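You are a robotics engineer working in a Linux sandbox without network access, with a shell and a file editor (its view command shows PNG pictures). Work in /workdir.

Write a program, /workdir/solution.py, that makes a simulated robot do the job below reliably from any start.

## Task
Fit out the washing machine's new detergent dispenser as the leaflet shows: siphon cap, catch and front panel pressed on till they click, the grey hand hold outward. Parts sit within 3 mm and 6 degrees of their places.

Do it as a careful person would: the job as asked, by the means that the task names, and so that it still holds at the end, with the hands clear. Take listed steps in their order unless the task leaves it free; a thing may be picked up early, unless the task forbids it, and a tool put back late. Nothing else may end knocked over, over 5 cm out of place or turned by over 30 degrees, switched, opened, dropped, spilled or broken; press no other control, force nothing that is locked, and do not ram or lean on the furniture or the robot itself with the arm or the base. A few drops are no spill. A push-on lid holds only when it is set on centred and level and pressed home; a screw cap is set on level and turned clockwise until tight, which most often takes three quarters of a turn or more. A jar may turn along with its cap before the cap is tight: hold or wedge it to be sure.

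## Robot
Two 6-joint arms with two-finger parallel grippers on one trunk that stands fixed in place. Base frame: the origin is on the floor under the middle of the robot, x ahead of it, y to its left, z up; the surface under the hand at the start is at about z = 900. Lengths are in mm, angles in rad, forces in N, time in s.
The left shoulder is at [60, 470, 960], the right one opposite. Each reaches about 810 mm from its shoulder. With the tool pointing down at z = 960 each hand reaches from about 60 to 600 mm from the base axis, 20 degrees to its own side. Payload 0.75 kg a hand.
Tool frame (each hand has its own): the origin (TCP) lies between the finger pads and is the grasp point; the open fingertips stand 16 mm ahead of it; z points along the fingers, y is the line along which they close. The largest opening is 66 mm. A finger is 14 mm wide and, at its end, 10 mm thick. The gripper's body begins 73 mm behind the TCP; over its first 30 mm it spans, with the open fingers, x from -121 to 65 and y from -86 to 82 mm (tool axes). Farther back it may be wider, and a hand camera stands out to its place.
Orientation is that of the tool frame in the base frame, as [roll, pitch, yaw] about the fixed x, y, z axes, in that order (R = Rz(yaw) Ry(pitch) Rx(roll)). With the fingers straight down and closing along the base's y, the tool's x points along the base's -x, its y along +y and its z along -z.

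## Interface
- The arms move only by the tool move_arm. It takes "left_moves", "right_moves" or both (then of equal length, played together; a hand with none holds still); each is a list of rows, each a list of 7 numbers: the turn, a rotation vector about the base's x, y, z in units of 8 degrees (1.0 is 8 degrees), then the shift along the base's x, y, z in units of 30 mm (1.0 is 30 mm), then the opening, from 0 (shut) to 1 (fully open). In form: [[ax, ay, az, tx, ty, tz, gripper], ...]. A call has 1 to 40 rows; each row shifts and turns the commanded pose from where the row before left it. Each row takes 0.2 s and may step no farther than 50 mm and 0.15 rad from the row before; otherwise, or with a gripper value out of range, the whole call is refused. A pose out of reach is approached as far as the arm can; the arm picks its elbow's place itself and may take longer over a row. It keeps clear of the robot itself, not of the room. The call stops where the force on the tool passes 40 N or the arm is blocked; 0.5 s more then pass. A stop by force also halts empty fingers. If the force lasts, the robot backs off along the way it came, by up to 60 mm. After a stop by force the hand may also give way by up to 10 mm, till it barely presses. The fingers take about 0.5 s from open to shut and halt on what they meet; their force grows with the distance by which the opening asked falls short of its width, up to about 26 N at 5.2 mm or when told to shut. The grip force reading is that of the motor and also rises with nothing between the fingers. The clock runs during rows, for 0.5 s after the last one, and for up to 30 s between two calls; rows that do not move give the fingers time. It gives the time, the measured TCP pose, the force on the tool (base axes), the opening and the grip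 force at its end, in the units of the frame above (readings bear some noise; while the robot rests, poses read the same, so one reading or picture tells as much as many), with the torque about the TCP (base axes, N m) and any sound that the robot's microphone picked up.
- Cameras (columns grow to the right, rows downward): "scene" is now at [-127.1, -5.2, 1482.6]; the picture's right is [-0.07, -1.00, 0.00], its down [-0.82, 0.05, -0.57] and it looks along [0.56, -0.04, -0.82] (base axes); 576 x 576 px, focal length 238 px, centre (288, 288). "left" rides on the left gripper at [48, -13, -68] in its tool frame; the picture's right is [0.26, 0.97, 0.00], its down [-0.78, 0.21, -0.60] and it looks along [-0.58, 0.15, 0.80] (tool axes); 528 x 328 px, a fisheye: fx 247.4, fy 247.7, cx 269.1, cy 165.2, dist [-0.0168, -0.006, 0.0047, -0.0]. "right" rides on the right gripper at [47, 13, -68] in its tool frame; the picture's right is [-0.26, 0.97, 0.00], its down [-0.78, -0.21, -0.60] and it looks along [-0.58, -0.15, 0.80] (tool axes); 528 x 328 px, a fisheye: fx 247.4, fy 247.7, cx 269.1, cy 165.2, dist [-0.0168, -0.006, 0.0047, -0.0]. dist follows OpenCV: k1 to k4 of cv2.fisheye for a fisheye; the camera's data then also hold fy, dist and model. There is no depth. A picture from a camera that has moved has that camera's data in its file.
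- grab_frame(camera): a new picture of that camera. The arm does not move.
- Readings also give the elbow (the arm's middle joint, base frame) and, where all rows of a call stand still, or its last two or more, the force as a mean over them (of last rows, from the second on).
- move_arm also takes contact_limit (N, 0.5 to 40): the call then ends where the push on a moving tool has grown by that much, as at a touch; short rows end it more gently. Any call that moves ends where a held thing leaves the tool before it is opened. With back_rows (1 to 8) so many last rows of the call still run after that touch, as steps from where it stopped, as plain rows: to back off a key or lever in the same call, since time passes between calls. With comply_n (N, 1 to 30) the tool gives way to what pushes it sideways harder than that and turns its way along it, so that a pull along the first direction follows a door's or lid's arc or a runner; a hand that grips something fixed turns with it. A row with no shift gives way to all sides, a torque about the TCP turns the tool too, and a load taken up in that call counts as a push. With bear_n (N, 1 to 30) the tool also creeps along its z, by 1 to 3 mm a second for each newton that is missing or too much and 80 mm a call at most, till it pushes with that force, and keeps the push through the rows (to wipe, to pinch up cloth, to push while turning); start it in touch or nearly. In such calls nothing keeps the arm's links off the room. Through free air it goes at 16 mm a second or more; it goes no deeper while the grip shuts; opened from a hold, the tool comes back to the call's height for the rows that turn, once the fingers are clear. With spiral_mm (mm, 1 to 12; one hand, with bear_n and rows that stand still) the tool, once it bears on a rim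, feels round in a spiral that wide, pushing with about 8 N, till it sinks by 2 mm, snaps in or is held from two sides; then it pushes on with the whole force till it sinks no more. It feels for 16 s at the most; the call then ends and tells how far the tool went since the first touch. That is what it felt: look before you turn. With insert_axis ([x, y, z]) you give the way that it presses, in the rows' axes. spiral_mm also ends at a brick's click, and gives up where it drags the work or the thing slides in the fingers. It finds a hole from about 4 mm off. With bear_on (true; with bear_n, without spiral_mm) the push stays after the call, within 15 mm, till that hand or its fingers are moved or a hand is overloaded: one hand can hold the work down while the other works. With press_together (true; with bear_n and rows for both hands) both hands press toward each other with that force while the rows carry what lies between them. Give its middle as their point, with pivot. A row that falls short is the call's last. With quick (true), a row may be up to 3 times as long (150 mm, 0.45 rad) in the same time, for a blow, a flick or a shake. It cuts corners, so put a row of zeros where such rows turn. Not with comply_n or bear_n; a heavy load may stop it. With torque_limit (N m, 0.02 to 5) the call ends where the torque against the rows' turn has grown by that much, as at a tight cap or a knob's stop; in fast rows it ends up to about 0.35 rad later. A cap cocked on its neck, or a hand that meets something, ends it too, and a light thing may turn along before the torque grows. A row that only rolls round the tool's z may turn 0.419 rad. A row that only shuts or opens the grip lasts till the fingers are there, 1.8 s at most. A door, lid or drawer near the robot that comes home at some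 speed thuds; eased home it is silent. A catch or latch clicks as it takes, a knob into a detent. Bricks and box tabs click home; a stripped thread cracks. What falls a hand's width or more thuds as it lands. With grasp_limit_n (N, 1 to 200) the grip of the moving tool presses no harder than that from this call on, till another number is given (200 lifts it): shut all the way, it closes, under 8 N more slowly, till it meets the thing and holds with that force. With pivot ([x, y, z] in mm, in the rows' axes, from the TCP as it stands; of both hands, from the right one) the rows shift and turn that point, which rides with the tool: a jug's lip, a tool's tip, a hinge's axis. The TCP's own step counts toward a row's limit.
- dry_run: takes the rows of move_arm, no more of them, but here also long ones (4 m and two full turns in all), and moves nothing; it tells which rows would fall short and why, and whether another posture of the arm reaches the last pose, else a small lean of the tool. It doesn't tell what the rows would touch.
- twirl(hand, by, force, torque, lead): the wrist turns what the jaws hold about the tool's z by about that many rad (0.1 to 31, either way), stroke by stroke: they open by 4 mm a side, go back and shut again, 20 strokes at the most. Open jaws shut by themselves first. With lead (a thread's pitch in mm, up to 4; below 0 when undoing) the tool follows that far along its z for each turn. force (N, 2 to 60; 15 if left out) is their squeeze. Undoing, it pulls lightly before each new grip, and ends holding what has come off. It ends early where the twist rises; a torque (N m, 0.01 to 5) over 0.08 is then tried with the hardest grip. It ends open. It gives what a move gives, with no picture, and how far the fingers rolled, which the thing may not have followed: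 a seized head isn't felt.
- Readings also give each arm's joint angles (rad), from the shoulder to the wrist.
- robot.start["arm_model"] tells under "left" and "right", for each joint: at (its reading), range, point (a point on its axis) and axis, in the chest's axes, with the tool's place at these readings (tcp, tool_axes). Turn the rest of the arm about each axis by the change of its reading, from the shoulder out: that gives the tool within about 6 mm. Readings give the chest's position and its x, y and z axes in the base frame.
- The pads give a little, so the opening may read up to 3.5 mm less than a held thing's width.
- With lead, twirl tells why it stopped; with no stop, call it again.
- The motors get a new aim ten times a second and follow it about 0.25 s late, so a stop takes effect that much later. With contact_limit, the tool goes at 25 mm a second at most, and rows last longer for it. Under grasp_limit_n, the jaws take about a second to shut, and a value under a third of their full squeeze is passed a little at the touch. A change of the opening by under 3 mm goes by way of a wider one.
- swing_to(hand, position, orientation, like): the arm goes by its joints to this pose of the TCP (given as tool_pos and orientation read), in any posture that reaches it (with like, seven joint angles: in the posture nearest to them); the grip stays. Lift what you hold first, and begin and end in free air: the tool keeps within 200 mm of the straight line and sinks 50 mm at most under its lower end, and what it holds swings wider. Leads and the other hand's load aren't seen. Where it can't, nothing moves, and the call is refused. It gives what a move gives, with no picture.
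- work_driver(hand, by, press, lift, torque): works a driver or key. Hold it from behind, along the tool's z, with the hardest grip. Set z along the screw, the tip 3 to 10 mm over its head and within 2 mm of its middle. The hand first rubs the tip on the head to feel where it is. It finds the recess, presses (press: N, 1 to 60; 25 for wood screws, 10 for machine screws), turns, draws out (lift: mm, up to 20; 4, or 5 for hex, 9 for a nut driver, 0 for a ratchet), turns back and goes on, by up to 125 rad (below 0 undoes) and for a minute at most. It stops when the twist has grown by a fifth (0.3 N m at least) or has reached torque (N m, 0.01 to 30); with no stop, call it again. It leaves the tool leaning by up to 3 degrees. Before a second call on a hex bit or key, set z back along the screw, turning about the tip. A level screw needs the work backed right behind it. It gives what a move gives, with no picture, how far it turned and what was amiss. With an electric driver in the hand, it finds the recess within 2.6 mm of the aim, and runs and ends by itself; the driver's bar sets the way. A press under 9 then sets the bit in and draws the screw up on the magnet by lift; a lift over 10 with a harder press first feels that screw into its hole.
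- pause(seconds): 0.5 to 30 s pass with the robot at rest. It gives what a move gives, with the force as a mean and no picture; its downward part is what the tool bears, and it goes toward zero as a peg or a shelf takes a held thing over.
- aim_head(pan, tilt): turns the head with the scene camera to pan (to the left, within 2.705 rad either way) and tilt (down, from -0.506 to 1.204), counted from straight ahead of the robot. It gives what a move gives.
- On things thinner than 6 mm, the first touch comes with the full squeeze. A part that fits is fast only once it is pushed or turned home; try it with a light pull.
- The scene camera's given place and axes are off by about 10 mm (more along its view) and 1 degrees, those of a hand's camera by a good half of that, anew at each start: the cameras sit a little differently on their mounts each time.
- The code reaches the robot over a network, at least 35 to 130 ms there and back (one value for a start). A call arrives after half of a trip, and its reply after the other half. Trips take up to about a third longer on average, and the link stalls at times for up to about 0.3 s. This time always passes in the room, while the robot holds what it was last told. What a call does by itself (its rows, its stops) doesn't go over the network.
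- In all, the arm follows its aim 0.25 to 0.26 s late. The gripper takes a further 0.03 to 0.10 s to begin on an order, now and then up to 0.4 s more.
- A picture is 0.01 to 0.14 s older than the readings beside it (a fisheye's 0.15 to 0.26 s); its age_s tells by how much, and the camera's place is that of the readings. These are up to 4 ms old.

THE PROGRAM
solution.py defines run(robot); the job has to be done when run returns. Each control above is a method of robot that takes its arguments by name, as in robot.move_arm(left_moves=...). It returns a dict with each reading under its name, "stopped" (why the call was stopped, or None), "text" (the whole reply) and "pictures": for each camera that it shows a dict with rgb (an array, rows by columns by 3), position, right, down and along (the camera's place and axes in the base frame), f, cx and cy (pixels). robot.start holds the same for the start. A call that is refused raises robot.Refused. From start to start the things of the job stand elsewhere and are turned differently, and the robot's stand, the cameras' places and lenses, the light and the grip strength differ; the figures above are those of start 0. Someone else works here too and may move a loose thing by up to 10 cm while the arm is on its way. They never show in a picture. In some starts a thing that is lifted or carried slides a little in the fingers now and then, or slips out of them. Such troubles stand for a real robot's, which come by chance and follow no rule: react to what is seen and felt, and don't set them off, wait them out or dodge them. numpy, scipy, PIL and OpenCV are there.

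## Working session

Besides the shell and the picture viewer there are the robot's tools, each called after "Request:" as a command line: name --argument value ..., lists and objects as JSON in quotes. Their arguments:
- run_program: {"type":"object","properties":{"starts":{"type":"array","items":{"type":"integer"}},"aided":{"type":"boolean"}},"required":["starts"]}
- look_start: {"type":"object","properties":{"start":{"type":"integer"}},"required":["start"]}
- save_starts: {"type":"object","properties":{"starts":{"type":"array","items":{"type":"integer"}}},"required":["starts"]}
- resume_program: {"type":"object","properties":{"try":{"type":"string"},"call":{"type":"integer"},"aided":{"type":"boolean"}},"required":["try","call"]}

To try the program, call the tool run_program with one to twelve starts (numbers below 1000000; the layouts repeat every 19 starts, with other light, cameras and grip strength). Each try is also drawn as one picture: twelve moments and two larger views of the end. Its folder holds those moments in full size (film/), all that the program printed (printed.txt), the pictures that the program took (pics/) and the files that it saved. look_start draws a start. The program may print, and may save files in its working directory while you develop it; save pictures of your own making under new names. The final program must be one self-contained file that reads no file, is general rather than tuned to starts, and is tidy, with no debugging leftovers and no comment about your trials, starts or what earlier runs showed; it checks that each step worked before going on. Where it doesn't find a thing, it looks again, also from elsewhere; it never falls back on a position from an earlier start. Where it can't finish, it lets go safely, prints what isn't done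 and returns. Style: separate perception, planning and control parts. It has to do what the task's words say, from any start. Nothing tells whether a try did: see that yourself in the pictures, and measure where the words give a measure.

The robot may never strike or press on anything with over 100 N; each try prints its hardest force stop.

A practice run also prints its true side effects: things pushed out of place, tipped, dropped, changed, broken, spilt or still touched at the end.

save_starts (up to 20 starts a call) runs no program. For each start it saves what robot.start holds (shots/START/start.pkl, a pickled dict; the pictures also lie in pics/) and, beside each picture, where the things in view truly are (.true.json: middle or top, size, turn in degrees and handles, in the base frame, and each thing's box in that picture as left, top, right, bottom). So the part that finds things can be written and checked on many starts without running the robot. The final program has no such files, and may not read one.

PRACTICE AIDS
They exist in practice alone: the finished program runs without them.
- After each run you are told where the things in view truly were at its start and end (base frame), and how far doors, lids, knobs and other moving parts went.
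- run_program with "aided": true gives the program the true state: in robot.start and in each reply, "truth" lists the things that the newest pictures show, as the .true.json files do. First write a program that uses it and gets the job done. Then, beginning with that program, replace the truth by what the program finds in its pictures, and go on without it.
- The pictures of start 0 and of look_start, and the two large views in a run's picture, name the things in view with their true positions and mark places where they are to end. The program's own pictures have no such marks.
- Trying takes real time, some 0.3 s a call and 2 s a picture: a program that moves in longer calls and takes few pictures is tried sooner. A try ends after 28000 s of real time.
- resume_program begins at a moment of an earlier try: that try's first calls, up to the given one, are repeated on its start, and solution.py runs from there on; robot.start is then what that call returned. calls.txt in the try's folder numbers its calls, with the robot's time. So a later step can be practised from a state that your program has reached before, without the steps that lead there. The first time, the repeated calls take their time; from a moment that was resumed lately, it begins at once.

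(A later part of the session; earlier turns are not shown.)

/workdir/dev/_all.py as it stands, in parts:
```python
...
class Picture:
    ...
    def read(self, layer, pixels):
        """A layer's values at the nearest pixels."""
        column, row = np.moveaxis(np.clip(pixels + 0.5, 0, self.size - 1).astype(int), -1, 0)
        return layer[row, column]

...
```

Request:
run_program --starts '[44,45,46,47,48,49,50,51,52,53]' --aided true

```text
start 44: the program ran to its end; ended at 719 s after 628 calls; force stops 0; side effects: none; picture: runs/020_start44/film.png
truly, at the start (base frame, mm): white detergent dispenser middle [450.0, 274.0, 925.0], turned -2.0 degrees; blue liquid flap middle [420.0, -332.0, 936.0], turned -106.0 degrees; purple softener cover middle [474.0, -198.0, 914.0], turned 85.0 degrees; blue siphon cap middle [431.0, -120.0, 926.0], turned -80.0 degrees; green release catch middle [362.0, -255.0, 911.0], turned -67.0 degrees; dispenser front panel middle [385.0, 56.0, 934.0], turned 125.0 degrees; flap stand middle [420.0, -332.0, 911.0], turned -106.0 degrees; oven mode dial middle [249.0, -260.0, 798.0], turned to 0.0 degrees (shut 0.0, open 270.0); floor spray bottle head middle [639.0, 267.0, 1036.0], turned -78.0 degrees; floor spray bottle trigger middle [632.0, 297.0, 1114.0], turned to -0.0 degrees (shut 0.0, open 20.0); top drawer middle [506.0, 135.0, 772.0], slid to 0.0 (shut 0.0, open 475.0); floor spray bottle middle [640.0, 260.0, 1003.0], turned -78.0 degrees
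truly, at the end (base frame, mm): white detergent dispenser middle [352.0, -94.0, 925.0], turned 90.0 degrees; blue liquid flap middle [392.0, -61.0, 934.0], turned -90.0 degrees; purple softener cover middle [338.0, -127.0, 948.0], turned -90.0 degrees; blue siphon cap middle [339.0, -13.0, 936.0], turned -108.0 degrees; green release catch middle [299.0, -6.0, 951.0], turned -90.0 degrees; dispenser front panel middle [351.0, -206.0, 940.0], turned 90.0 degrees; leaflet middle [424.0, 623.0, 1033.0], turned -89.0 degrees; oven temperature dial middle [249.0, -600.0, 798.0], turned to 0.0 degrees (shut 0.0, open 260.0); flap stand middle [420.0, -333.0, 911.0], turned -106.0 degrees; oven mode dial middle [249.0, -260.0, 798.0], turned to 0.0 degrees (shut 0.0, open 270.0)
truly, parts that move: oven mode dial turns from 0 (shut) to 270 (open) degrees: 0 at the start, 0 to 0 on the way, 0 at the end; floor spray bottle trigger turns from 0 (shut) to 20 (open) degrees: -0 at the start, -0 to -0 on the way, -0 at the end; top drawer slides from 0 (shut) to 475 (open) mm: 0 at the start, 0 to 0 on the way, 0 at the end; oven temperature dial turns from 0 (shut) to 260 (open) degrees: 0 at the start, 0 to 0 on the way, 0 at the end; second drawer slides from 0 (shut) to 475 (open) mm: 0 at the start, 0 to 0 on the way, 0 at the end
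Setback: the dispenser is not where it was.
All parts are fitted.
cpu 73

start 45: the program ran to its end; ended at 1068 s after 909 calls; force stops 0; side effects: none; picture: runs/020_start45/film.png
truly, at the start (base frame, mm): white detergent dispenser middle [455.0, 130.0, 925.0], turned 112.0 degrees; blue liquid flap middle [500.0, -399.0, 936.0], turned -95.0 degrees; purple softener cover middle [456.0, -80.0, 914.0], turned 6.0 degrees; blue siphon cap middle [369.0, -260.0, 926.0], turned -79.0 degrees; green release catch middle [370.0, -349.0, 911.0], turned -58.0 degrees; dispenser front panel middle [396.0, -194.0, 934.0], turned 81.0 degrees; floor spray bottle trigger middle [632.0, 197.0, 1114.0], turned to -0.0 degrees (shut 0.0, open 20.0); floor spray bottle head middle [639.0, 167.0, 1036.0], turned -78.0 degrees; floor spray bottle middle [640.0, 160.0, 1003.0], turned -78.0 degrees; oven mode dial middle [249.0, -360.0, 798.0], turned to 0.0 degrees (shut 0.0, open 270.0); flap stand middle [500.0, -399.0, 911.0], turned -95.0 degrees; top drawer middle [506.0, 35.0, 772.0], slid to 0.0 (shut 0.0, open 475.0); leaflet middle [408.0, 513.0, 1033.0], turned -92.0 degrees
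truly, at the end (base frame, mm): white detergent dispenser middle [355.0, -24.0, 925.0], turned 92.0 degrees; blue liquid flap middle [394.0, 11.0, 934.0], turned -88.0 degrees; purple softener cover middle [343.0, -56.0, 948.0], turned 92.0 degrees; blue siphon cap middle [339.0, 57.0, 936.0], turned -147.0 degrees; green release catch middle [298.0, 62.0, 951.0], turned 92.0 degrees; dispenser front panel middle [359.0, -136.0, 940.0], turned 92.0 degrees; leaflet middle [408.0, 513.0, 1033.0], turned -92.0 degrees; oven mode dial middle [249.0, -360.0, 798.0], turned to 0.0 degrees (shut 0.0, open 270.0); oven temperature dial middle [249.0, -700.0, 798.0], turned to 0.0 degrees (shut 0.0, open 260.0); flap stand middle [500.0, -399.0, 911.0], turned -95.0 degrees
truly, parts that move: floor spray bottle trigger turns from 0 (shut) to 20 (open) degrees: -0 at the start, -0 to -0 on the way, -0 at the end; oven mode dial turns from 0 (shut) to 270 (open) degrees: 0 at the start, 0 to 0 on the way, 0 at the end; top drawer slides from 0 (shut) to 475 (open) mm: 0 at the start, 0 to 0 on the way, 0 at the end; oven temperature dial turns from 0 (shut) to 260 (open) degrees: 0 at the start, 0 to 0 on the way, 0 at the end; second drawer slides from 0 (shut) to 475 (open) mm: 0 at the start, 0 to 0 on the way, 0 at the end
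Setback: the flap does not go in.
All parts are fitted.
cpu 110

start 46: the program ran to its end; ended at 680 s after 568 calls; force stops 0; side effects: none; picture: runs/020_start46/film.png
truly, at the start (base frame, mm): white detergent dispenser middle [432.0, 278.0, 925.0], turned -9.0 degrees; blue liquid flap middle [509.0, -309.0, 936.0], turned -107.0 degrees; purple softener cover middle [463.0, -214.0, 914.0], turned 93.0 degrees; blue siphon cap middle [455.0, -122.0, 926.0], turned -121.0 degrees; green release catch middle [317.0, -97.0, 911.0], turned -83.0 degrees; dispenser front panel middle [456.0, 48.0, 934.0], turned 32.0 degrees; floor spray bottle head middle [639.0, 267.0, 1036.0], turned -78.0 degrees; floor spray bottle trigger middle [632.0, 297.0, 1114.0], turned to -0.0 degrees (shut 0.0, open 20.0); floor spray bottle middle [640.0, 260.0, 1003.0], turned -78.0 degrees; oven mode dial middle [249.0, -260.0, 798.0], turned to 0.0 degrees (shut 0.0, open 270.0); flap stand middle [509.0, -309.0, 911.0], turned -107.0 degrees; top drawer middle [506.0, 135.0, 772.0], slid to 0.0 (shut 0.0, open 475.0)
truly, at the end (base frame, mm): white detergent dispenser middle [383.0, -34.0, 925.0], turned -73.0 degrees; blue liquid flap middle [353.0, -78.0, 934.0], turned -73.0 degrees; purple softener cover middle [386.0, 0.0, 948.0], turned 107.0 degrees; blue siphon cap middle [419.0, -108.0, 936.0], turned -124.0 degrees; green release catch middle [459.0, -103.0, 951.0], turned -74.0 degrees; dispenser front panel middle [351.0, 73.0, 940.0], turned -73.0 degrees; leaflet middle [412.0, 631.0, 1033.0], turned -88.0 degrees; oven temperature dial middle [249.0, -600.0, 798.0], turned to 0.0 degrees (shut 0.0, open 260.0); oven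 mode dial middle [249.0, -260.0, 798.0], turned to 0.0 degrees (shut 0.0, open 270.0)
truly, parts that move: floor spray bottle trigger turns from 0 (shut) to 20 (open) degrees: -0 at the start, -0 to -0 on the way, -0 at the end; oven mode dial turns from 0 (shut) to 270 (open) degrees: 0 at the start, 0 to 0 on the way, 0 at the end; top drawer slides from 0 (shut) to 475 (open) mm: 0 at the start, 0 to 0 on the way, 0 at the end; oven temperature dial turns from 0 (shut) to 260 (open) degrees: 0 at the start, 0 to 0 on the way, 0 at the end; second drawer slides from 0 (shut) to 475 (open) mm: 0 at the start, 0 to 0 on the way, 0 at the end
Setback: the catch is not where it was.
All parts are fitted.
cpu 64

start 47: the program ran to its end; ended at 437 s after 332 calls; force stops 0; side effects: none; picture: runs/020_start47/film.png
truly, at the start (base frame, mm): white detergent dispenser middle [453.0, 76.0, 925.0], turned -81.0 degrees; blue liquid flap middle [562.0, -444.0, 936.0], turned -99.0 degrees; purple softener cover middle [548.0, -126.0, 914.0], turned -94.0 degrees; blue siphon cap middle [537.0, -249.0, 926.0], turned 129.0 degrees; green release catch middle [385.0, -327.0, 911.0], turned -61.0 degrees; dispenser front panel middle [405.0, -149.0, 934.0], turned -32.0 degrees; floor spray bottle trigger middle [682.0, 97.0, 1114.0], turned to -0.0 degrees (shut 0.0, open 20.0); floor spray bottle head middle [689.0, 67.0, 1036.0], turned -78.0 degrees; oven mode dial middle [299.0, -460.0, 798.0], turned to 0.0 degrees (shut 0.0, open 270.0); flap stand middle [562.0, -444.0, 911.0], turned -99.0 degrees; floor spray bottle middle [690.0, 60.0, 1003.0], turned -78.0 degrees; top drawer middle [556.0, -65.0, 772.0], slid to 0.0 (shut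 0.0, open 475.0); leaflet middle [464.0, 449.0, 1033.0], turned -86.0 degrees
truly, at the end (base frame, mm): white detergent dispenser middle [414.0, -149.0, 925.0], turned -90.0 degrees; blue liquid flap middle [374.0, -182.0, 934.0], turned -90.0 degrees; purple softener cover middle [427.0, -118.0, 948.0], turned -90.0 degrees; blue siphon cap middle [428.0, -230.0, 936.0], turned 133.0 degrees; green release catch middle [468.0, -237.0, 951.0], turned 89.0 degrees; dispenser front panel middle [414.0, -37.0, 940.0], turned -90.0 degrees; leaflet middle [464.0, 449.0, 1033.0], turned -86.0 degrees; oven mode dial middle [299.0, -460.0, 798.0], turned to 0.0 degrees (shut 0.0, open 270.0)
truly, parts that move: floor spray bottle trigger turns from 0 (shut) to 20 (open) degrees: -0 at the start, -0 to -0 on the way, -0 at the end; oven mode dial turns from 0 (shut) to 270 (open) degrees: 0 at the start, 0 to 0 on the way, 0 at the end; top drawer slides from 0 (shut) to 475 (open) mm: 0 at the start, 0 to 0 on the way, 0 at the end; second drawer slides from 0 (shut) to 475 (open) mm: 0 at the start, 0 to 0 on the way, 0 at the end; oven temperature dial turns from 0 (shut) to 260 (open) degrees: 0 at the start, 0 to 0 on the way, 0 at the end
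All parts are fitted.
cpu 47

start 48: the program ran to its end; ended at 427 s after 307 calls; force stops 0; side effects: none; picture: runs/020_start48/film.png
truly, at the start (base frame, mm): white detergent dispenser middle [439.0, 248.0, 925.0], turned 124.0 degrees; blue liquid flap middle [519.0, -318.0, 936.0], turned -58.0 degrees; purple softener cover middle [424.0, 64.0, 914.0], turned 9.0 degrees; blue siphon cap middle [318.0, 2.0, 926.0], turned -5.0 degrees; green release catch middle [404.0, -169.0, 911.0], turned -111.0 degrees; dispenser front panel middle [456.0, -30.0, 934.0], turned -67.0 degrees; teaspoon middle [615.0, -560.0, 907.0], turned 82.0 degrees; oven temperature dial middle [249.0, -600.0, 798.0], turned to 0.0 degrees (shut 0.0, open 260.0); floor spray bottle head middle [639.0, 267.0, 1036.0], turned -78.0 degrees; floor spray bottle trigger middle [632.0, 297.0, 1114.0], turned to -0.0 degrees (shut 0.0, open 20.0); floor spray bottle middle [640.0, 260.0, 1003.0], turned -78.0 degrees; flap stand middle [519.0, -318.0, 911.0], turned -58.0 degrees; top drawer middle [506.0, 135.0, 772.0], slid to 0.0 (shut 0.0, open 475.0)
truly, at the end (base frame, mm): white detergent dispenser middle [361.0, -95.0, 925.0], turned 92.0 degrees; blue liquid flap middle [400.0, -61.0, 934.0], turned -88.0 degrees; purple softener cover middle [348.0, -128.0, 948.0], turned 92.0 degrees; blue siphon cap middle [345.0, -15.0, 936.0], turned -39.0 degrees; green release catch middle [305.0, -9.0, 951.0], turned -88.0 degrees; dispenser front panel middle [364.0, -207.0, 940.0], turned 92.0 degrees; leaflet middle [417.0, 647.0, 1033.0], turned -89.0 degrees; oven temperature dial middle [249.0, -600.0, 798.0], turned to 0.0 degrees (shut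 0.0, open 260.0); oven mode dial middle [249.0, -260.0, 798.0], turned to 0.0 degrees (shut 0.0, open 270.0)
truly, parts that move: oven temperature dial turns from 0 (shut) to 260 (open) degrees: 0 at the start, 0 to 0 on the way, 0 at the end; floor spray bottle trigger turns from 0 (shut) to 20 (open) degrees: -0 at the start, -0 to -0 on the way, -0 at the end; top drawer slides from 0 (shut) to 475 (open) mm: 0 at the start, 0 to 0 on the way, 0 at the end; oven mode dial turns from 0 (shut) to 270 (open) degrees: 0 at the start, 0 to 0 on the way, 0 at the end; second drawer slides from 0 (shut) to 475 (open) mm: 0 at the start, 0 to 0 on the way, 0 at the end; oven door turns from 0 (shut) to 88 (open) degrees: -0 at the start, -0 to -0 on the way, -0 at the end
Setback: the catch is not where it was.
All parts are fitted.
cpu 44

start 49: the program ran to its end; ended at 1098 s after 937 calls; force stops 0; side effects: none; picture: runs/020_start49/film.png
truly, at the start (base frame, mm): white detergent dispenser middle [509.0, 154.0, 925.0], turned -85.0 degrees; blue liquid flap middle [466.0, -411.0, 936.0], turned -119.0 degrees; purple softener cover middle [430.0, -72.0, 914.0], turned 137.0 degrees; blue siphon cap middle [532.0, -273.0, 926.0], turned -99.0 degrees; green release catch middle [459.0, -526.0, 911.0], turned 110.0 degrees; dispenser front panel middle [510.0, -214.0, 934.0], turned 78.0 degrees; flap stand middle [465.0, -411.0, 911.0], turned -119.0 degrees; oven mode dial middle [299.0, -410.0, 798.0], turned to 0.0 degrees (shut 0.0, open 270.0); floor spray bottle trigger middle [682.0, 147.0, 1114.0], turned to -0.0 degrees (shut 0.0, open 20.0); floor spray bottle head middle [689.0, 117.0, 1036.0], turned -78.0 degrees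; floor spray bottle middle [690.0, 110.0, 1003.0], turned -78.0 degrees; top drawer middle [556.0, -15.0, 772.0], slid to 0.0 (shut 0.0, open 475.0)
truly, at the end (base frame, mm): white detergent dispenser middle [460.0, -71.0, 925.0], turned 163.0 degrees; blue liquid flap middle [441.0, -23.0, 934.0], turned -17.0 degrees; purple softener cover middle [486.0, -93.0, 948.0], turned 163.0 degrees; blue siphon cap middle [379.0, -60.0, 936.0], turned -121.0 degrees; green release catch middle [360.0, -96.0, 951.0], turned -18.0 degrees; dispenser front panel middle [567.0, -104.0, 940.0], turned 162.0 degrees; leaflet middle [457.0, 512.0, 1033.0], turned -92.0 degrees; oven mode dial middle [299.0, -410.0, 798.0], turned to 0.0 degrees (shut 0.0, open 270.0); flap stand middle [465.0, -411.0, 911.0], turned -118.0 degrees; oven temperature dial middle [298.0, -750.0, 798.0], turned to 0.0 degrees (shut 0.0, open 260.0)
truly, parts that move: oven mode dial turns from 0 (shut) to 270 (open) degrees: 0 at the start, 0 to 0 on the way, 0 at the end; floor spray bottle trigger turns from 0 (shut) to 20 (open) degrees: -0 at the start, -0 to -0 on the way, -0 at the end; top drawer slides from 0 (shut) to 475 (open) mm: 0 at the start, 0 to 0 on the way, 0 at the end; oven temperature dial turns from 0 (shut) to 260 (open) degrees: 0 at the start, 0 to 0 on the way, 0 at the end; second drawer slides from 0 (shut) to 475 (open) mm: 0 at the start, 0 to 0 on the way, 0 at the end; oven door turns from 0 (shut) to 88 (open) degrees: -0 at the start, -0 to -0 on the way, -0 at the end
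Setback: the front panel does not go in.
All parts are fitted.
cpu 130

start 50: the program ran to its end; ended at 751 s after 636 calls; force stops 0; side effects: none; picture: runs/020_start50/film.png
truly, at the start (base frame, mm): white detergent dispenser middle [451.0, 130.0, 925.0], turned -83.0 degrees; blue liquid flap middle [345.0, -437.0, 936.0], turned -94.0 degrees; purple softener cover middle [482.0, -200.0, 914.0], turned 174.0 degrees; blue siphon cap middle [478.0, -255.0, 926.0], turned -172.0 degrees; green release catch middle [385.0, -202.0, 911.0], turned -59.0 degrees; dispenser front panel middle [413.0, -92.0, 934.0], turned -59.0 degrees; flap stand middle [345.0, -438.0, 911.0], turned -94.0 degrees; floor spray bottle trigger middle [632.0, 197.0, 1114.0], turned to -0.0 degrees (shut 0.0, open 20.0); floor spray bottle head middle [639.0, 167.0, 1036.0], turned -78.0 degrees; oven mode dial middle [249.0, -360.0, 798.0], turned to 0.0 degrees (shut 0.0, open 270.0); floor spray bottle middle [640.0, 160.0, 1003.0], turned -78.0 degrees; top drawer middle [506.0, 35.0, 772.0], slid to 0.0 (shut 0.0, open 475.0); sponge middle [630.0, -370.0, 916.0]; leaflet middle [401.0, 508.0, 1033.0], turned -90.0 degrees; microfibre cloth middle [700.0, -130.0, 906.0]
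truly, at the end (base frame, mm): white detergent dispenser middle [394.0, -27.0, 925.0], turned -73.0 degrees; blue liquid flap middle [364.0, -70.0, 934.0], turned -73.0 degrees; purple softener cover middle [397.0, 7.0, 948.0], turned -73.0 degrees; blue siphon cap middle [430.0, -100.0, 936.0], turned -132.0 degrees; green release catch middle [470.0, -96.0, 951.0], turned -73.0 degrees; dispenser front panel middle [361.0, 81.0, 940.0], turned -73.0 degrees; leaflet middle [401.0, 508.0, 1033.0], turned -90.0 degrees; flap stand middle [345.0, -439.0, 911.0], turned -94.0 degrees; oven mode dial middle [249.0, -360.0, 798.0], turned to 0.0 degrees (shut 0.0, open 270.0); oven temperature dial middle [249.0, -700.0, 798.0], turned to 0.0 degrees (shut 0.0, open 260.0)
truly, parts that move: floor spray bottle trigger turns from 0 (shut) to 20 (open) degrees: -0 at the start, -0 to -0 on the way, -0 at the end; oven mode dial turns from 0 (shut) to 270 (open) degrees: 0 at the start, 0 to 0 on the way, 0 at the end; top drawer slides from 0 (shut) to 475 (open) mm: 0 at the start, 0 to 0 on the way, 0 at the end; oven temperature dial turns from 0 (shut) to 260 (open) degrees: 0 at the start, 0 to 0 on the way, 0 at the end; second drawer slides from 0 (shut) to 475 (open) mm: 0 at the start, 0 to 0 on the way, 0 at the end
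Setback: the dispenser is not where it was.
All parts are fitted.
cpu 86

start 51: the program ran to its end; ended at 712 s after 544 calls; force stops 1, the hardest at 40 N; side effects: none; picture: runs/020_start51/film.png
truly, at the start (base frame, mm): white detergent dispenser middle [577.0, 274.0, 925.0], turned 107.0 degrees; blue liquid flap middle [446.0, -329.0, 936.0], turned -81.0 degrees; purple softener cover middle [557.0, -111.0, 914.0], turned 42.0 degrees; blue siphon cap middle [520.0, -217.0, 926.0], turned -104.0 degrees; green release catch middle [428.0, -238.0, 911.0], turned -27.0 degrees; dispenser front panel middle [550.0, 83.0, 934.0], turned -103.0 degrees; flap stand middle [446.0, -330.0, 911.0], turned -81.0 degrees; oven mode dial middle [349.0, -260.0, 798.0], turned to 0.0 degrees (shut 0.0, open 270.0); floor spray bottle head middle [739.0, 267.0, 1036.0], turned -78.0 degrees; floor spray bottle trigger middle [732.0, 297.0, 1114.0], turned to -0.0 degrees (shut 0.0, open 20.0)
truly, at the end (base frame, mm): white detergent dispenser middle [498.0, 79.0, 925.0], turned 46.0 degrees; blue liquid flap middle [550.0, 75.0, 934.0], turned -135.0 degrees; purple softener cover middle [467.0, 66.0, 948.0], turned 46.0 degrees; blue siphon cap middle [545.0, 147.0, 936.0], turned 164.0 degrees; green release catch middle [521.0, 180.0, 951.0], turned -134.0 degrees; dispenser front panel middle [420.0, -1.0, 940.0], turned 46.0 degrees; oven temperature dial middle [349.0, -600.0, 798.0], turned to 0.0 degrees (shut 0.0, open 260.0); flap stand middle [447.0, -332.0, 911.0], turned -81.0 degrees; leaflet middle [532.0, 669.0, 1033.0], turned -89.0 degrees
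truly, parts that move: oven mode dial turns from 0 (shut) to 270 (open) degrees: 0 at the start, 0 to 0 on the way, 0 at the end; floor spray bottle trigger turns from 0 (shut) to 20 (open) degrees: -0 at the start, -0 to -0 on the way, -0 at the end; oven temperature dial turns from 0 (shut) to 260 (open) degrees: 0 at the start, 0 to 0 on the way, 0 at the end; top drawer slides from 0 (shut) to 475 (open) mm: 0 at the start, 0 to 0 on the way, 0 at the end; second drawer slides from 0 (shut) to 475 (open) mm: 0 at the start, 0 to 0 on the way, 0 at the end
All parts are fitted.
cpu 70

start 52: the program ran to its end; ended at 381 s after 241 calls; force stops 1, the hardest at 40 N; side effects: none; picture: runs/020_start52/film.png
truly, at the start (base frame, mm): white detergent dispenser middle [423.0, 51.0, 925.0], turned -172.0 degrees; blue liquid flap middle [342.0, -469.0, 936.0], turned -106.0 degrees; purple softener cover middle [421.0, -122.0, 914.0], turned 14.0 degrees; blue siphon cap middle [328.0, -174.0, 926.0], turned -93.0 degrees; green release catch middle [446.0, -382.0, 911.0], turned -97.0 degrees; dispenser front panel middle [416.0, -230.0, 934.0], turned -77.0 degrees; flap stand middle [342.0, -469.0, 911.0], turned -106.0 degrees; floor spray bottle trigger middle [632.0, 147.0, 1114.0], turned to -0.0 degrees (shut 0.0, open 20.0); floor spray bottle head middle [639.0, 117.0, 1036.0], turned -78.0 degrees; oven mode dial middle [249.0, -410.0, 798.0], turned to 0.0 degrees (shut 0.0, open 270.0); floor spray bottle middle [640.0, 110.0, 1003.0], turned -78.0 degrees; sponge middle [630.0, -420.0, 916.0]; leaflet middle [439.0, 407.0, 1033.0], turned -91.0 degrees; top drawer middle [506.0, -15.0, 772.0], slid to 0.0 (shut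 0.0, open 475.0); microfibre cloth middle [700.0, -180.0, 906.0]
truly, at the end (base frame, mm): white detergent dispenser middle [392.0, -34.0, 925.0], turned 102.0 degrees; blue liquid flap middle [424.0, 6.0, 934.0], turned -78.0 degrees; purple softener cover middle [385.0, -69.0, 948.0], turned -78.0 degrees; blue siphon cap middle [361.0, 42.0, 936.0], turned -66.0 degrees; green release catch middle [321.0, 40.0, 951.0], turned -77.0 degrees; dispenser front panel middle [416.0, -144.0, 940.0], turned 103.0 degrees; flap stand middle [342.0, -470.0, 911.0], turned -106.0 degrees; leaflet middle [439.0, 407.0, 1033.0], turned -91.0 degrees; oven mode dial middle [249.0, -410.0, 798.0], turned to 0.0 degrees (shut 0.0, open 270.0); oven temperature dial middle [249.0, -750.0, 798.0], turned to 0.0 degrees (shut 0.0, open 260.0)
truly, parts that move: floor spray bottle trigger turns from 0 (shut) to 20 (open) degrees: -0 at the start, -0 to -0 on the way, -0 at the end; oven mode dial turns from 0 (shut) to 270 (open) degrees: 0 at the start, 0 to 0 on the way, 0 at the end; top drawer slides from 0 (shut) to 475 (open) mm: 0 at the start, 0 to 0 on the way, 0 at the end; oven temperature dial turns from 0 (shut) to 260 (open) degrees: 0 at the start, 0 to 0 on the way, 0 at the end; second drawer slides from 0 (shut) to 475 (open) mm: 0 at the start, 0 to 0 on the way, 0 at the end
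Setback: the dispenser is not where it was.
All parts are fitted.
cpu 44

start 53: the program ran to its end; ended at 416 s after 321 calls; force stops 0; side effects: none; picture: runs/020_start53/film.png
truly, at the start (base frame, mm): white detergent dispenser middle [431.0, 58.0, 925.0], turned -174.0 degrees; blue liquid flap middle [472.0, -542.0, 936.0], turned -109.0 degrees; purple softener cover middle [502.0, -328.0, 914.0], turned 27.0 degrees; blue siphon cap middle [495.0, -253.0, 926.0], turned -82.0 degrees; green release catch middle [332.0, -287.0, 911.0], turned 15.0 degrees; dispenser front panel middle [439.0, -137.0, 934.0], turned 122.0 degrees; floor spray bottle trigger middle [632.0, 97.0, 1114.0], turned to -0.0 degrees (shut 0.0, open 20.0); floor spray bottle head middle [639.0, 67.0, 1036.0], turned -78.0 degrees; floor spray bottle middle [640.0, 60.0, 1003.0], turned -78.0 degrees; leaflet middle [415.0, 405.0, 1033.0], turned -91.0 degrees; flap stand middle [472.0, -543.0, 911.0], turned -109.0 degrees; oven mode dial middle [249.0, -460.0, 798.0], turned to 0.0 degrees (shut 0.0, open 270.0); top drawer middle [506.0, -65.0, 772.0], slid to 0.0 (shut 0.0, open 475.0); sponge middle [630.0, -470.0, 916.0]
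truly, at the end (base frame, mm): white detergent dispenser middle [408.0, -94.0, 925.0], turned 133.0 degrees; blue liquid flap middle [416.0, -42.0, 934.0], turned -47.0 degrees; purple softener cover middle [421.0, -126.0, 948.0], turned -47.0 degrees; blue siphon cap middle [343.0, -45.0, 936.0], turned -57.0 degrees; green release catch middle [309.0, -67.0, 951.0], turned 134.0 degrees; dispenser front panel middle [485.0, -176.0, 940.0], turned 134.0 degrees; leaflet middle [415.0, 405.0, 1033.0], turned -91.0 degrees; oven mode dial middle [249.0, -460.0, 798.0], turned to 0.0 degrees (shut 0.0, open 270.0); flap stand middle [472.0, -542.0, 911.0], turned -109.0 degrees
truly, parts that move: floor spray bottle trigger turns from 0 (shut) to 20 (open) degrees: -0 at the start, -0 to -0 on the way, -0 at the end; oven mode dial turns from 0 (shut) to 270 (open) degrees: 0 at the start, 0 to 0 on the way, 0 at the end; top drawer slides from 0 (shut) to 475 (open) mm: 0 at the start, 0 to 0 on the way, 0 at the end; oven temperature dial turns from 0 (shut) to 260 (open) degrees: 0 at the start, 0 to 0 on the way, 0 at the end; second drawer slides from 0 (shut) to 475 (open) mm: 0 at the start, 0 to 0 on the way, 0 at the end
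All parts are fitted.
cpu 49
```

```bash
cd /workdir; cat > dev/st.py <<'E'
import re,glob,sys
for pat in sys.argv[1:]:
  for f in sorted(glob.glob(f'/workdir/runs/{pat}*/log.txt')):
    L=open(f).read().split('\n'); out=[]; n=0; first=None
    for l in L:
        m=re.match(r'\[(\d+) t=\d+\] (.*)',l)
        if not m: continue
        c,t=int(m.group(1)),m.group(2)
        if t.startswith('MOVE'):
            w=t.split(); hand='L' if ' left' in t else 'R'; out.append(f"{hand}{'' if 'fits' in t else '>'}{w[1][:3]}{w[-1]}"); n=0
        elif t.startswith('JAM'): n+=1
        elif t.startswith('IN ') and n: out.append(f'J{n}'); n=0
        elif t.startswith('SETBACK'): out.append(f"{f'J{n} ' if n else ''}<{c}:{t[12:50]}>")
        elif t.startswith('!!') and not re.search('TRUTH|heard: snap',t): out.append(f'!{c}:{t[3:70]}')
        elif t.startswith('SEATED') and 'False' in t.split('[')[0].split()[-2]: out.append(f'?{c}unseen')
    print(f.split('/')[-2][9:],' '.join(out))
E
python3 dev/st.py 020; grep -B6 -A8 -E "^\[[0-9]+ t=[0-9]+\] !! [^NT]" runs/020_start5[12]/log.txt -h | grep -v "see " | cut -c1-250
```

```text
44 R>sip12 R>fro36 L>dis12 <64:dispenser is not where it was> L>dis24 Rfla24 J11 Rsip24 J1 Rcov12 Rcat12 J8 Rfro0
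45 R>cov12 L>dis12 Rfla36 J24 <559:flap does not go in> Rfla36 J3 Rsip36 J5 Rcov12 Rcat24 J4 Rfro0
46 R>sip12 R>cat0 <39:catch is not where it was> R>cat12 R>cat0 L>fro24 R>fro24 L>dis12 Rfla12 J1 Rsip12 Rcov24 J1 Rcat12 J4 Rfro48 J2
47 R>cov24 R>fro0 R>dis36 Rfla12 Rsip12 Rcov12 Rcat0 J10 Rfro24
48 R>cov48 R>cat0 <41:catch is not where it was> R>sip12 R>fro24 L>dis24 Rfla36 J1 Rsip24 Rcov0 Rcat12 J6 Rfro0
49 R>cov0 L>dis36 Rfla24 J2 Rsip12 Rcov24 Rcat0 J4 Rfro36 J24 <821:front panel does not go in> Rfro36 J4
50 R>fro12 L>dis12 Rfla12 <63:dispenser is not where it was> Rfla12 J1 Rsip12 J4 Rcov24 J7 Rcat24 Rfro48 J14
51 R>cov24 L>fro36 L>dis24 Rfla36 J1 Rsip36 J12 Rcov24 Rcat36 J7 !424:stopped in row 3 (right hand): the force on the tool passed its lim R>dis36 Lfro36 J4
52 R>cov12 L>dis24 <41:dispenser is not where it was> L>dis36 Rfla36 Rsip36 Rcov12 Rcat24 J4 !192:stopped in row 3 (right hand): the force on the tool passed its lim Rfro12
53 R>fro12 L>dis36 Rfla24 J3 Rsip12 J6 Rcov0 Rcat12 J6 Rfro12 J2
[419 t=544] aligned [-0.7 0. 18. -0.6 -0.4 -0.3] F [-12.5 -11.2 -1.7] 16.3
[420 t=546] IN catch [-1.2 0.9 2.4 0.6 0.3 -0.2] F [-6.2 -7. 0.9] 16.3
[421 t=547] down [0.3 -0. -0.3 0.4 -0.4 -0.4] F [12.9 8.5 12.9] 16.3
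[422 t=548] push 7 [-0.1 0.1 -0.9 0.1 -0.3 -0.5] F [5.1 4.8 15.6] 16.3
[423 t=550] push 11 [-0.2 -0.1 -1.6 0.1 -0. -0.5] F [17.1 16.7 27.5] 16.3
[424 t=551] !! stopped in row 3 (right hand): the force on the tool passed its limit at 40 N (the readings are from after the stop); the commanded pose is now the measured one ['stopped in row 3 (right hand): the force on the tool passed its limit at
[428 t=556] SEATED catch True False [0.2 1.1 0.1 3.3 -0.6 -0. ] F [1.6 0.8 -8.8] 27.2
[437 t=565] closed 16.1 21.6
[438 t=567] !! None ['heard: snap']
--
[187 t=301] aligned [-0.1 2. 14.8 -0.2 -0.1 -0. ] F [-3.4 -5.5 -9.2] 16.1
[188 t=304] IN catch [0.1 -0.3 3. 0.2 0.6 -0. ] F [5.7 6.6 9.1] 16.1
[189 t=306] down [1.3 -0.8 2.9 -0.3 -0.4 -0.2] F [12.3 20.9 6.2] 16.1
[190 t=307] push 7 [0.7 -0.4 1.5 -0.3 -0.6 -0.4] F [12.8 18.5 21.5] 16.1
[191 t=309] push 11 [0.5 -0.3 1. -0.3 -0.6 -0.6] F [0. 2.3 20.5] 16.1
[192 t=310] !! stopped in row 3 (right hand): the force on the tool passed its limit at 40 N (the readings are from after the stop); the commanded pose is now the measured one ['stopped in row 3 (right hand): the force on the tool passed its limit at
[196 t=315] SEATED catch True False [-0.1 0.7 0.6 2.4 0.3 -0.3] F [-5. -5.3 -10. ] 27.2
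[204 t=323] !! None ['heard: snap']
[204 t=323] closed 15.9 31.9
```

```bash
cd /workdir; cat > dev/jam.py <<'E'
"""jam.py RUN kind: believed offsets at each try, last true errors"""
import re,sys,numpy as np
L=open(f'/workdir/runs/{sys.argv[1]}/log.txt').read().split('\n'); k=sys.argv[2]; last=''; prev=0; al=''
for l in L:
    m=re.match(r'\[(\d+) t=\d+\] (.*)',l)
    if not m: continue
    c,t=int(m.group(1)),m.group(2)
    if t.startswith('see') and t.split()[2].startswith(k[:4]): last=' '.join(t.split()[3:5])+' rel '+(t.split('rel')[1] if 'rel' in t else '')
    if t.startswith('see') and 'dispe' in t: dq=t.split()[4]
    if t.startswith('aligned'): al=' '.join(t.split('[')[1].split(']')[0].split()[:3])
    if re.match(f'(JAM|IN) {k}',t): print(c,f'+{c-prev}',t.split()[0],'al',al,'->',t[t.index('['):t.index(']')+1],last,'disp',dq); prev=c
    if t.startswith(('MOVE '+k,'SEATED '+k)): print(c,t[:90])
E
python3 dev/jam.py 020_start45 flap | cut -c1-150; python3 dev/jam.py 020_start49 front | cut -c1-150
```

```text
56 MOVE flap right fits [33. -40.3] 0 lean 36
95 +95 JAM al 1. 0.4 48.1 -> [-0.4 -0.1 40.4 -0.3 -0.1 -0.4] ok q=0.78 rel  [0.3 0.4 -0.9 -0.3] disp q=0.94
119 +24 JAM al 1.6 0.7 48. -> [-0.7 -0.8 39.1 -0.1 0.3 -0.4] ok q=0.76 rel  [0.2 -0.5 -1.3 -0. ] disp q=0.95
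153 +34 JAM al -0.5 -0.5 47.7 -> [-1.2 -1.2 39.1 0. 0.3 -0.2] ok q=0.78 rel  [0.3 -0.1 -1.3 -0. ] disp q=0.94
172 +19 JAM al 0.6 -0.5 48.2 -> [0.8 -0.7 40.8 -0.3 -0.1 -0.1] ok q=0.79 rel  [0.9 -1.4 -0.7 -0.2] disp q=0.94
193 +21 JAM al 1.2 1.5 45.1 -> [0.1 0.6 41.2 -0.4 -0.2 -0.1] ok q=0.79 rel  [0.5 -0.9 -1.1 -0.1] disp q=0.95
214 +21 JAM al 0.6 -0.4 46.7 -> [-1.2 -1.2 38.8 -0.3 0.1 -0.3] ok q=0.79 rel  [0.3 -1.2 -0.7 -0.1] disp q=0.95
233 +19 JAM al 2.8 0.4 46.7 -> [1.6 -1.1 40.7 -0.5 0.1 -0.2] ok q=0.79 rel  [0.7 -1. -0.5 -0.1] disp q=0.93
248 +15 JAM al -0. 0.8 47.9 -> [-0.3 1.2 41. -0.5 -0.1 0.1] ok q=0.79 rel  [0.2 -0.7 -1.1 0.1] disp q=0.94
260 +12 JAM al 1.5 -0.9 45.4 -> [1.4 -2. 40.3 -0.5 -0.1 -0.2] ok q=0.78 rel  [0.8 -0.2 -1.4 -0.1] disp q=0.95
278 +18 JAM al 0.3 1.9 46.3 -> [0.2 2.1 41. 0.1 -0.2 -0.1] ok q=0.80 rel  [0.8 -1. -0.8 -0.1] disp q=0.95
294 +16 JAM al -0.5 -0.3 47.8 -> [-1.5 -0.8 38.9 -0.2 -0. -0.4] ok q=0.78 rel  [0.2 -0.4 -1.5 -0.1] disp q=0.95
311 +17 JAM al 2.4 0.3 45.6 -> [0.7 -1.5 40.9 0. 0. 0.1] ok q=0.80 rel  [0.9 -0.8 -0.3 0.1] disp q=0.93
340 +29 JAM al -0.8 1.3 47.9 -> [-0.6 1.2 40.4 0.1 0.1 0.3] ok q=0.78 rel  [0.3 -0.7 -1.2 0.3] disp q=0.95
362 +22 JAM al 0.7 -1.3 48.2 -> [0.5 -0.7 40.5 0.1 -0.2 -0.1] ok q=0.79 rel  [0.5 -0.3 -1.4 0.4] disp q=0.95
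382 +20 JAM al 2.4 1.8 45.8 -> [1.7 1.1 40.9 -0.3 -0.1 0.1] ok q=0.80 rel  [1.2 -0.2 -0.8 0. ] disp q=0.94
393 +11 JAM al -1. 0.7 47.6 -> [-2.6 -0.2 40.3 -0. -0.2 -0.4] ok q=0.77 rel  [0.4 -0.4 -0.4 -0.1] disp q=0.94
414 +21 JAM al 0.9 -2.1 45. -> [1.4 -1.7 40.8 -0.3 0.3 0.4] ok q=0.80 rel  [1.4 -0.6 -1.1 0.2] disp q=0.93
434 +20 JAM al -0.2 2.2 48. -> [-0.2 1.7 41.1 -0.2 -0. -0.1] ok q=0.80 rel  [0.9 -0.3 -1. 0. ] disp q=0.95
459 +25 JAM al -1.6 -1.6 46. -> [-2. -2. 38.9 -0. 0.1 -0.2] ok q=0.78 rel  [1. -0.6 -1. -0.1] disp q=0.94
483 +24 JAM al 2.4 -0. 46.2 -> [2.3 -1.3 40.6 -0.2 0.1 0.1] ok q=0.79 rel  [1.5 0.1 -0.5 -0.2] disp q=0.93
493 +10 JAM al -0.8 2.2 46.8 -> [-2.9 1.8 40.9 0.1 0.2 0. ] ok q=0.80 rel  [0.9 -0.4 -0.8 0.1] disp q=0.96
526 +33 JAM al 0.1 -2.6 47.2 -> [0.2 -3.6 41.8 -0.2 -0.1 0.2] ok q=0.80 rel  [1.1 -0.4 -1.3 0.3] disp q=0.94
540 +14 JAM al 1.1 2.4 46.2 -> [0.9 2.3 40.8 -0.1 -0.2 -0.2] ok q=0.81 rel  [1.2 -0.4 -0.7 -0.1] disp q=0.94
557 +17 JAM al -1.7 -0.1 45.1 -> [-2.6 -1.2 36.6 0.2 -0. -0.3] ok q=0.77 rel  [1.5 -0.5 -1.2 -0.2] disp q=0.95
559 MOVE flap right fits [33. -40.3] 0 lean 36
568 +11 JAM al 1. 0.1 44.1 -> [-0.6 -0.9 39.6 -0.5 0.2 -0.5] ok q=0.79 rel  [0.6 -0.4 -1.1 -0.3] disp q=0.94
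581 +13 JAM al 1.3 1.1 47. -> [1.6 0.3 41.2 -0.3 -0.3 -0. ] ok q=0.77 rel  [-0.1 -0. -1.2 -0. ] disp q=0.95
604 +23 JAM al -0.2 -0.1 47.2 -> [-1.4 -0.5 36.2 0.1 0.3 -0.1] ok q=0.78 rel  [0.8 -0.8 -1.5 -0. ] disp q=0.95
607 +3 IN al 0.1 -0.1 46. -> [-1.7 -0.6 34.8 0.1 0.5 -0.3] ok q=0.79 rel  [-0.2 -0.1 -1.4 -0.1] disp q=0.95
612 SEATED flap True False [0.2 -0.8 -0.1 -0.3 -0.8 0.8] F [-0.4 -0.7 -9. ] 20.0
290 MOVE front panel right fits [-108. 0.] 0 lean 36
329 +329 JAM al -0.4 -0.6 35.6 -> [-1. -2.3 27.2 -0.5 0.1 -0.1] ok q=0.74 rel  [0.9 0.3 -1.4 0.1] disp q=0.95
346 +17 JAM al 1. -0. 33.9 -> [0.9 -0.2 28.6 -0.2 0. -0.1] ok q=0.72 rel  [-1.2 -0. -2.3 -0.1] disp q=0.95
378 +32 JAM al -0.1 1. 33.1 -> [0.6 1.7 25. 0.3 -0.2 0.4] ok q=0.74 rel  [-0.5 -1.4 -2.7 0.2] disp q=0.95
394 +16 JAM al -0.4 -1.6 34.6 -> [0.1 -2.6 27. -0.2 0.1 0.3] ok q=0.75 rel  [-0.9 -1. -2.8 -0. ] disp q=0.95
417 +23 JAM al 0.9 1.1 33.7 -> [0.2 1.9 25.8 0.3 0.1 0.1] ok q=0.75 rel  [-1.3 -1.2 -2.9 0.2] disp q=0.95
441 +24 JAM al -1.5 0.8 33.3 -> [-1.1 1.2 26.5 0.1 0. 0.2] ok q=0.75 rel  [-0.7 -1.3 -2.8 -0.1] disp q=0.95
452 +11 JAM al 0.3 -2.5 34.7 -> [-0.1 -1.9 27. -0. -0. 0.4] ok q=0.76 rel  [-1.5 -1.2 -2.7 -0.7] disp q=0.95
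465 +13 JAM al 0.3 1.3 33.9 -> [0.6 1.8 26.2 0. -0.1 0. ] ok q=0.76 rel  [-0.8 -1.2 -2.9 -0.1] disp q=0.95
494 +29 JAM al -1.2 -1.6 32.3 -> [-0.9 -1.4 26.8 0. -0.1 -0.1] ok q=0.76 rel  [-1.3 -1.4 -2.9 0.1] disp q=0.95
517 +23 JAM al 1.4 0.4 35.7 -> [1.3 -0.4 27.2 -0.2 -0. -0.1] ok q=0.76 rel  [-1.2 -1. -2.4 0.8] disp q=0.95
542 +25 JAM al -1.3 1.6 35.2 -> [-1. 1.3 26.5 0.1 -0.1 0.1] ok q=0.75 rel  [-1.2 -1.5 -2.9 1. ] disp q=0.95
560 +18 JAM al 0. -1.5 33.3 -> [-0.1 -1.9 26.8 0. -0.1 -0.1] ok q=0.75 rel  [-1.9 -1.7 -2.7 0.2] disp q=0.95
578 +18 JAM al 1. 1. 36. -> [1.4 1. 25.3 0.1 -0.1 -0. ] ok q=0.74 rel  [-1.6 -0.8 -2.4 1. ] disp q=0.95
591 +13 JAM al -2.5 -0.5 35.9 -> [-2.2 -1.3 27.5 -0.3 0.1 0.3] ok q=0.76 rel  [-1.5 -1.7 -2.4 0.2] disp q=0.95
605 +14 JAM al 1.7 -1.3 35.2 -> [1.9 -1. 26.9 -0.2 -0.1 -0.1] ok q=0.75 rel  [-2.3 -0.9 -2.6 -0.2] disp q=0.95
622 +17 JAM al 0. 1.9 34.5 -> [0.6 2.1 24.8 0.2 -0.2 0.2] ok q=0.75 rel  [-1.3 -0.8 -2.8 0.2] disp q=0.95
649 +27 JAM al -1.4 -2.5 35.3 -> [-1.1 -2.8 26.9 -0.3 -0.2 0. ] ok q=0.75 rel  [-1.6 -1.7 -2.4 -0.2] disp q=0.95
668 +19 JAM al 2. 0.4 34.7 -> [2.3 0.1 27.2 -0.2 -0.4 -0.2] ok q=0.76 rel  [-1.5 -1. -3.1 0.1] disp q=0.95
699 +31 JAM al -1.7 0.9 35.7 -> [-1. 0.6 26.8 -0.1 -0.5 0.1] ok q=0.76 rel  [-1.3 -1. -3.2 -0.3] disp q=0.95
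722 +23 JAM al 0.1 -2.3 34.2 -> [0.6 -2.5 27. -0.3 0.2 -0. ] ok q=0.76 rel  [-1.5 -1. -2.6 0.2] disp q=0.95
735 +13 JAM al 0.5 1.9 34.7 -> [1. 1.4 25.4 -0. 0.1 0.4] ok q=0.75 rel  [-1.9 -1.1 -3.1 -0.7] disp q=0.95
776 +41 JAM al -2.1 -2.2 35. -> [-3.1 -2.8 27.3 -0.6 0.3 -0.1] ok q=0.75 rel  [-1.3 -0.7 -2.8 0.1] disp q=0.94
800 +24 JAM al 2.7 -0.6 34.8 -> [3.2 -0. 26.8 0.1 -0.3 0.1] ok q=0.76 rel  [-1.8 -1.4 -2.6 1. ] disp q=0.95
819 +19 JAM al -1.4 2.6 33.4 -> [-0.1 2.3 25.4 0.1 -0.6 -0. ] ok q=0.76 rel  [-1.5 -0.3 -3.1 0.2] disp q=0.95
821 MOVE front panel right fits [-108. 0.] 0 lean 36
855 +36 JAM al -0.3 0. 34.8 -> [-0.5 0. 25.5 0.1 -0.1 -0.1] ok q=0.76 rel  [-1.5 -0.6 -2.9 -0. ] disp q=0.95
878 +23 JAM al 0. -0.7 33.6 -> [1. -1. 27. -0.4 -0.3 -0.1] ok q=0.76 rel  [-1.1 -1. -2.9 0.1] disp q=0.95
898 +20 JAM al -0.2 0.7 35.9 -> [0.3 1. 26.8 -0.1 -0.2 0.1] ok q=0.76 rel  [-1.9 -0.7 -3.1 0.1] disp q=0.94
901 +3 JAM al -0.2 -0.4 32.7 -> [0.8 0.3 23.8 0. -0.6 0. ] ok q=0.76 rel  [-1.2 0. -1.6 -0.1] disp q=0.94
931 +30 IN al 1.1 0.8 34.1 -> [2.1 1.6 19.9 0.5 -0.6 -0.3] ok q=0.74 rel  [-0.1 1.9 -2.9 -0.1] disp q=0.95
936 SEATED front panel True True [6.5 -0. 0.2 -0.7 -2.3 -0.4] F [2.5 1. -7.2] 36.3
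```

```bash
cd /workdir; cp solution.py old/dev_020.py; for x in "44 flap" "44 catch" "47 catch" "50 front" "50 cover" "51 siphon"; do set -- $x; python3 dev/jam.py 020_start$1 $2 | grep -E "JAM|IN" | sed -n '1p;2p;$p' | cut -c1-130; echo; done; sed -n 93,97p runs/020_start45/calls.txt | cut -c1-150
cat > solution.py <<'E'
import numpy as np, re
def show(robot,tag):
    T=robot.grab_frame(camera='right').get('truth',[])
    print(tag,[(t['name'].split()[-1],t['centre'],t.get('yaw')) for t in T if re.search('dispenser|flap$|cap$|catch|cover',t['name']) and (t['centre'][2]>940 or 'white' in t['name'] or 'flap' in t['name'])])
def run(robot):
    s=robot.start; p=np.array(s['right_tool_pos']); show(robot,'before')
    r=robot.move_arm(right_moves=[[0]*7]*3,bear_n=4,spiral_mm=3,insert_axis=[0,0,-1])
    print(round(r['time_s']-s['time_s'],1),(np.array(r['right_tool_pos'])-p).round(1),r['right_contact_force'],[l for l in r['text'].split('\n') if not l.startswith(('time_s','left','right','chest','head pan','stops so'))])
    show(robot,'after')
E
```

```text
129 +129 JAM al 0.3 0.1 45.5 -> [1.2 -0.3 39.8 -0.3 0.1 0.2] ok q=0.76 rel  [0.1 0.6 -0. 0.2] disp q=0.91
149 +20 JAM al 0.8 0.5 46. -> [2.3 -0.7 37.1 0.2 -0. -0.1] ok q=0.77 rel  [-0.2 0.4 -0. 0.2] disp q=0.91
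353 +14 IN al 2. -0.1 46.6 -> [1.8 0.1 34. 0.2 0.5 -0.1] ok q=0.76 rel  [-0.4 0.9 0.1 0. ] disp q=0.91

462 +462 JAM al -0.4 1. 15.1 -> [-1. -0.1 9.1 0. -0.1 0.3] ok q=0.88 rel  [0.3 -0.2 -0.4 0.3] disp q=0.93
486 +24 JAM al 0.5 0. 15.6 -> [1.2 0.7 10.1 -0.1 -0.2 0.1] ok q=0.87 rel  [0.2 0.7 -1. 0.1] disp q=0.93
595 +20 IN al 0.4 -0.8 15.9 -> [0.2 -1.2 3.2 0.2 0.7 -0. ] ok q=0.87 rel  [0.7 -0.6 -0.3 0. ] disp q=0.94

178 +178 JAM al -0.7 0.1 14.1 -> [0.1 0.2 8.3 -0.1 -0.2 -0.2] ok q=0.80 rel  [-1.2 -1.9 -1.5 0.9] disp q=0.95
183 +5 JAM al -1.4 -0.6 16.9 -> [0. -0.4 8.5 0.2 -0.3 -0.1] ok q=0.80 rel  [-1.8 -0.5 -1.4 0.2] disp q=0.95
276 +5 IN al 0.7 0.6 15.6 -> [2.1 1.4 3.5 -0.4 -0.4 -0.2] ok q=0.79 rel  [-0.1 -0.6 -1.7 0.7] disp q=0.95

347 +347 JAM al 0.9 0.3 35.5 -> [-0.9 -0.4 30.8 0.1 0.3 -0. ] ok q=0.82 rel  [-1.9 -0.9 -1.2 0. ] disp q=0.87
370 +23 JAM al -0.4 -0.1 35.7 -> [-1.7 -0.1 31.8 0.2 0.5 0.1] ok q=0.84 rel  [-2. -0.8 -0.6 0.7] disp q=0.86
629 +26 IN al -2.5 -0.2 35.6 -> [-1.6 0.3 19.8 -0.2 -1. 0. ] ok q=0.80 rel  [0.4 -0.1 -0.6 0.1] disp q=0.90

211 +211 JAM al 0.1 1.3 18.8 -> [-1.4 1.7 12.4 0.4 0.5 -0.1] ok q=0.88 rel  [-1.3 -0.3 -0.2 -0.2] disp q=0.89
223 +12 JAM al 0.1 -0.7 19. -> [-0.3 -1.1 6.3 -0.3 0.1 0.3] ok q=0.90 rel  [-1.2 0.1 -0.2 0.2] disp q=0.91
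287 +10 IN al 1.2 -1.2 17.5 -> [0.6 -1.5 5.7 -0.7 0.3 -0. ] ok q=0.87 rel  [-1.1 -0.1 -0.1 -0.1] disp q=0.93

157 +157 JAM al 0.2 -1. 35.3 -> [1.2 -1.3 31.2 -0.8 -0.7 -0.1] ok q=0.66 rel  [-0.6 -0.6 0.4 -0.5] disp q=0.88
167 +10 JAM al 1.1 -0.5 34.4 -> [1.5 -0.6 30.7 -0.2 -0.6 0.3] ok q=0.66 rel  [-0.8 -0.8 0.7 -0.4] disp q=0.89
272 +6 IN al -0.9 1.3 33.4 -> [-0.7 3.1 24.6 0.7 0.1 0.1] ok q=0.65 rel  [0.9 -1. 0.5 0.2] disp q=0.87

93 161.4 s move_arm
94 161.6 s grab_frame
95 163.7 s move_arm
96 165.8 s move_arm
97 165.9 s grab_frame
```

Request:
resume_program --try "020_start45" --call 95 --aided true

```text
start 45: the program ran to its end; ended at 167 s after 3 calls; force stops 0; side effects: dd flap is still touched; picture: runs/021_start45/film.png
truly, at the start (base frame, mm): white detergent dispenser middle [455.0, 130.0, 925.0], turned 112.0 degrees; blue liquid flap middle [500.0, -399.0, 936.0], turned -95.0 degrees; purple softener cover middle [456.0, -80.0, 914.0], turned 6.0 degrees; blue siphon cap middle [369.0, -260.0, 926.0], turned -79.0 degrees; green release catch middle [370.0, -349.0, 911.0], turned -58.0 degrees; dispenser front panel middle [396.0, -194.0, 934.0], turned 81.0 degrees; floor spray bottle trigger middle [632.0, 197.0, 1114.0], turned to -0.0 degrees (shut 0.0, open 20.0); floor spray bottle head middle [639.0, 167.0, 1036.0], turned -78.0 degrees; floor spray bottle middle [640.0, 160.0, 1003.0], turned -78.0 degrees; oven mode dial middle [249.0, -360.0, 798.0], turned to 0.0 degrees (shut 0.0, open 270.0); flap stand middle [500.0, -399.0, 911.0], turned -95.0 degrees; top drawer middle [506.0, 35.0, 772.0], slid to 0.0 (shut 0.0, open 475.0); leaflet middle [408.0, 513.0, 1033.0], turned -92.0 degrees
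truly, at the end (base frame, mm): white detergent dispenser middle [364.0, -27.0, 925.0], turned 91.0 degrees; blue liquid flap middle [405.0, 7.0, 934.0], turned -90.0 degrees; purple softener cover middle [464.0, -300.0, 914.0], turned -29.0 degrees; blue siphon cap middle [369.0, -260.0, 926.0], turned -79.0 degrees; green release catch middle [370.0, -349.0, 911.0], turned -58.0 degrees; dispenser front panel middle [396.0, -194.0, 934.0], turned 81.0 degrees; top drawer middle [506.0, 35.0, 772.0], slid to 0.0 (shut 0.0, open 475.0); leaflet middle [408.0, 513.0, 1033.0], turned -92.0 degrees; floor spray bottle middle [640.0, 160.0, 1003.0], turned -78.0 degrees; microfibre cloth middle [700.0, -130.0, 906.0]; floor spray bottle head middle [639.0, 167.0, 1036.0], turned -78.0 degrees; floor spray bottle trigger middle [632.0, 197.0, 1114.0], turned to -0.0 degrees (shut 0.0, open 20.0); second drawer middle [506.0, 35.0, 630.0], slid to 0.0 (shut 0.0, open 475.0); flap stand middle [500.0, -399.0, 911.0], turned -95.0 degrees; oven mode dial middle [249.0, -360.0, 798.0], turned to 0.0 degrees (shut 0.0, open 270.0); sponge middle [630.0, -370.0, 916.0]
truly, parts that move: floor spray bottle trigger turns from 0 (shut) to 20 (open) degrees: -0 at the start, -0 to -0 on the way, -0 at the end; oven mode dial turns from 0 (shut) to 270 (open) degrees: 0 at the start, 0 to 0 on the way, 0 at the end; top drawer slides from 0 (shut) to 475 (open) mm: 0 at the start, 0 to 0 on the way, 0 at the end; oven temperature dial turns from 0 (shut) to 260 (open) degrees: 0 at the start, 0 to 0 on the way, 0 at the end; second drawer slides from 0 (shut) to 475 (open) mm: 0 at the start, 0 to 0 on the way, 0 at the end
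before [('dispenser', [365.0, -29.0, 925.0], 91.0), ('flap', [404.0, 6.0, 975.0], -89.0)]
4.8 [  0.4   0.6 -41.3] [3.6, 9.7, 4.9] ['the right tool went since the first touch: [-0.4, 0.4, -39.4]', 'stopped in row 3 (right hand): it sank and bears again, or is held from two sides; the commanded pose is now the measured one']
after [('dispenser', [364.0, -27.0, 925.0], 91.0), ('flap', [405.0, 7.0, 934.0], -90.0)]
```

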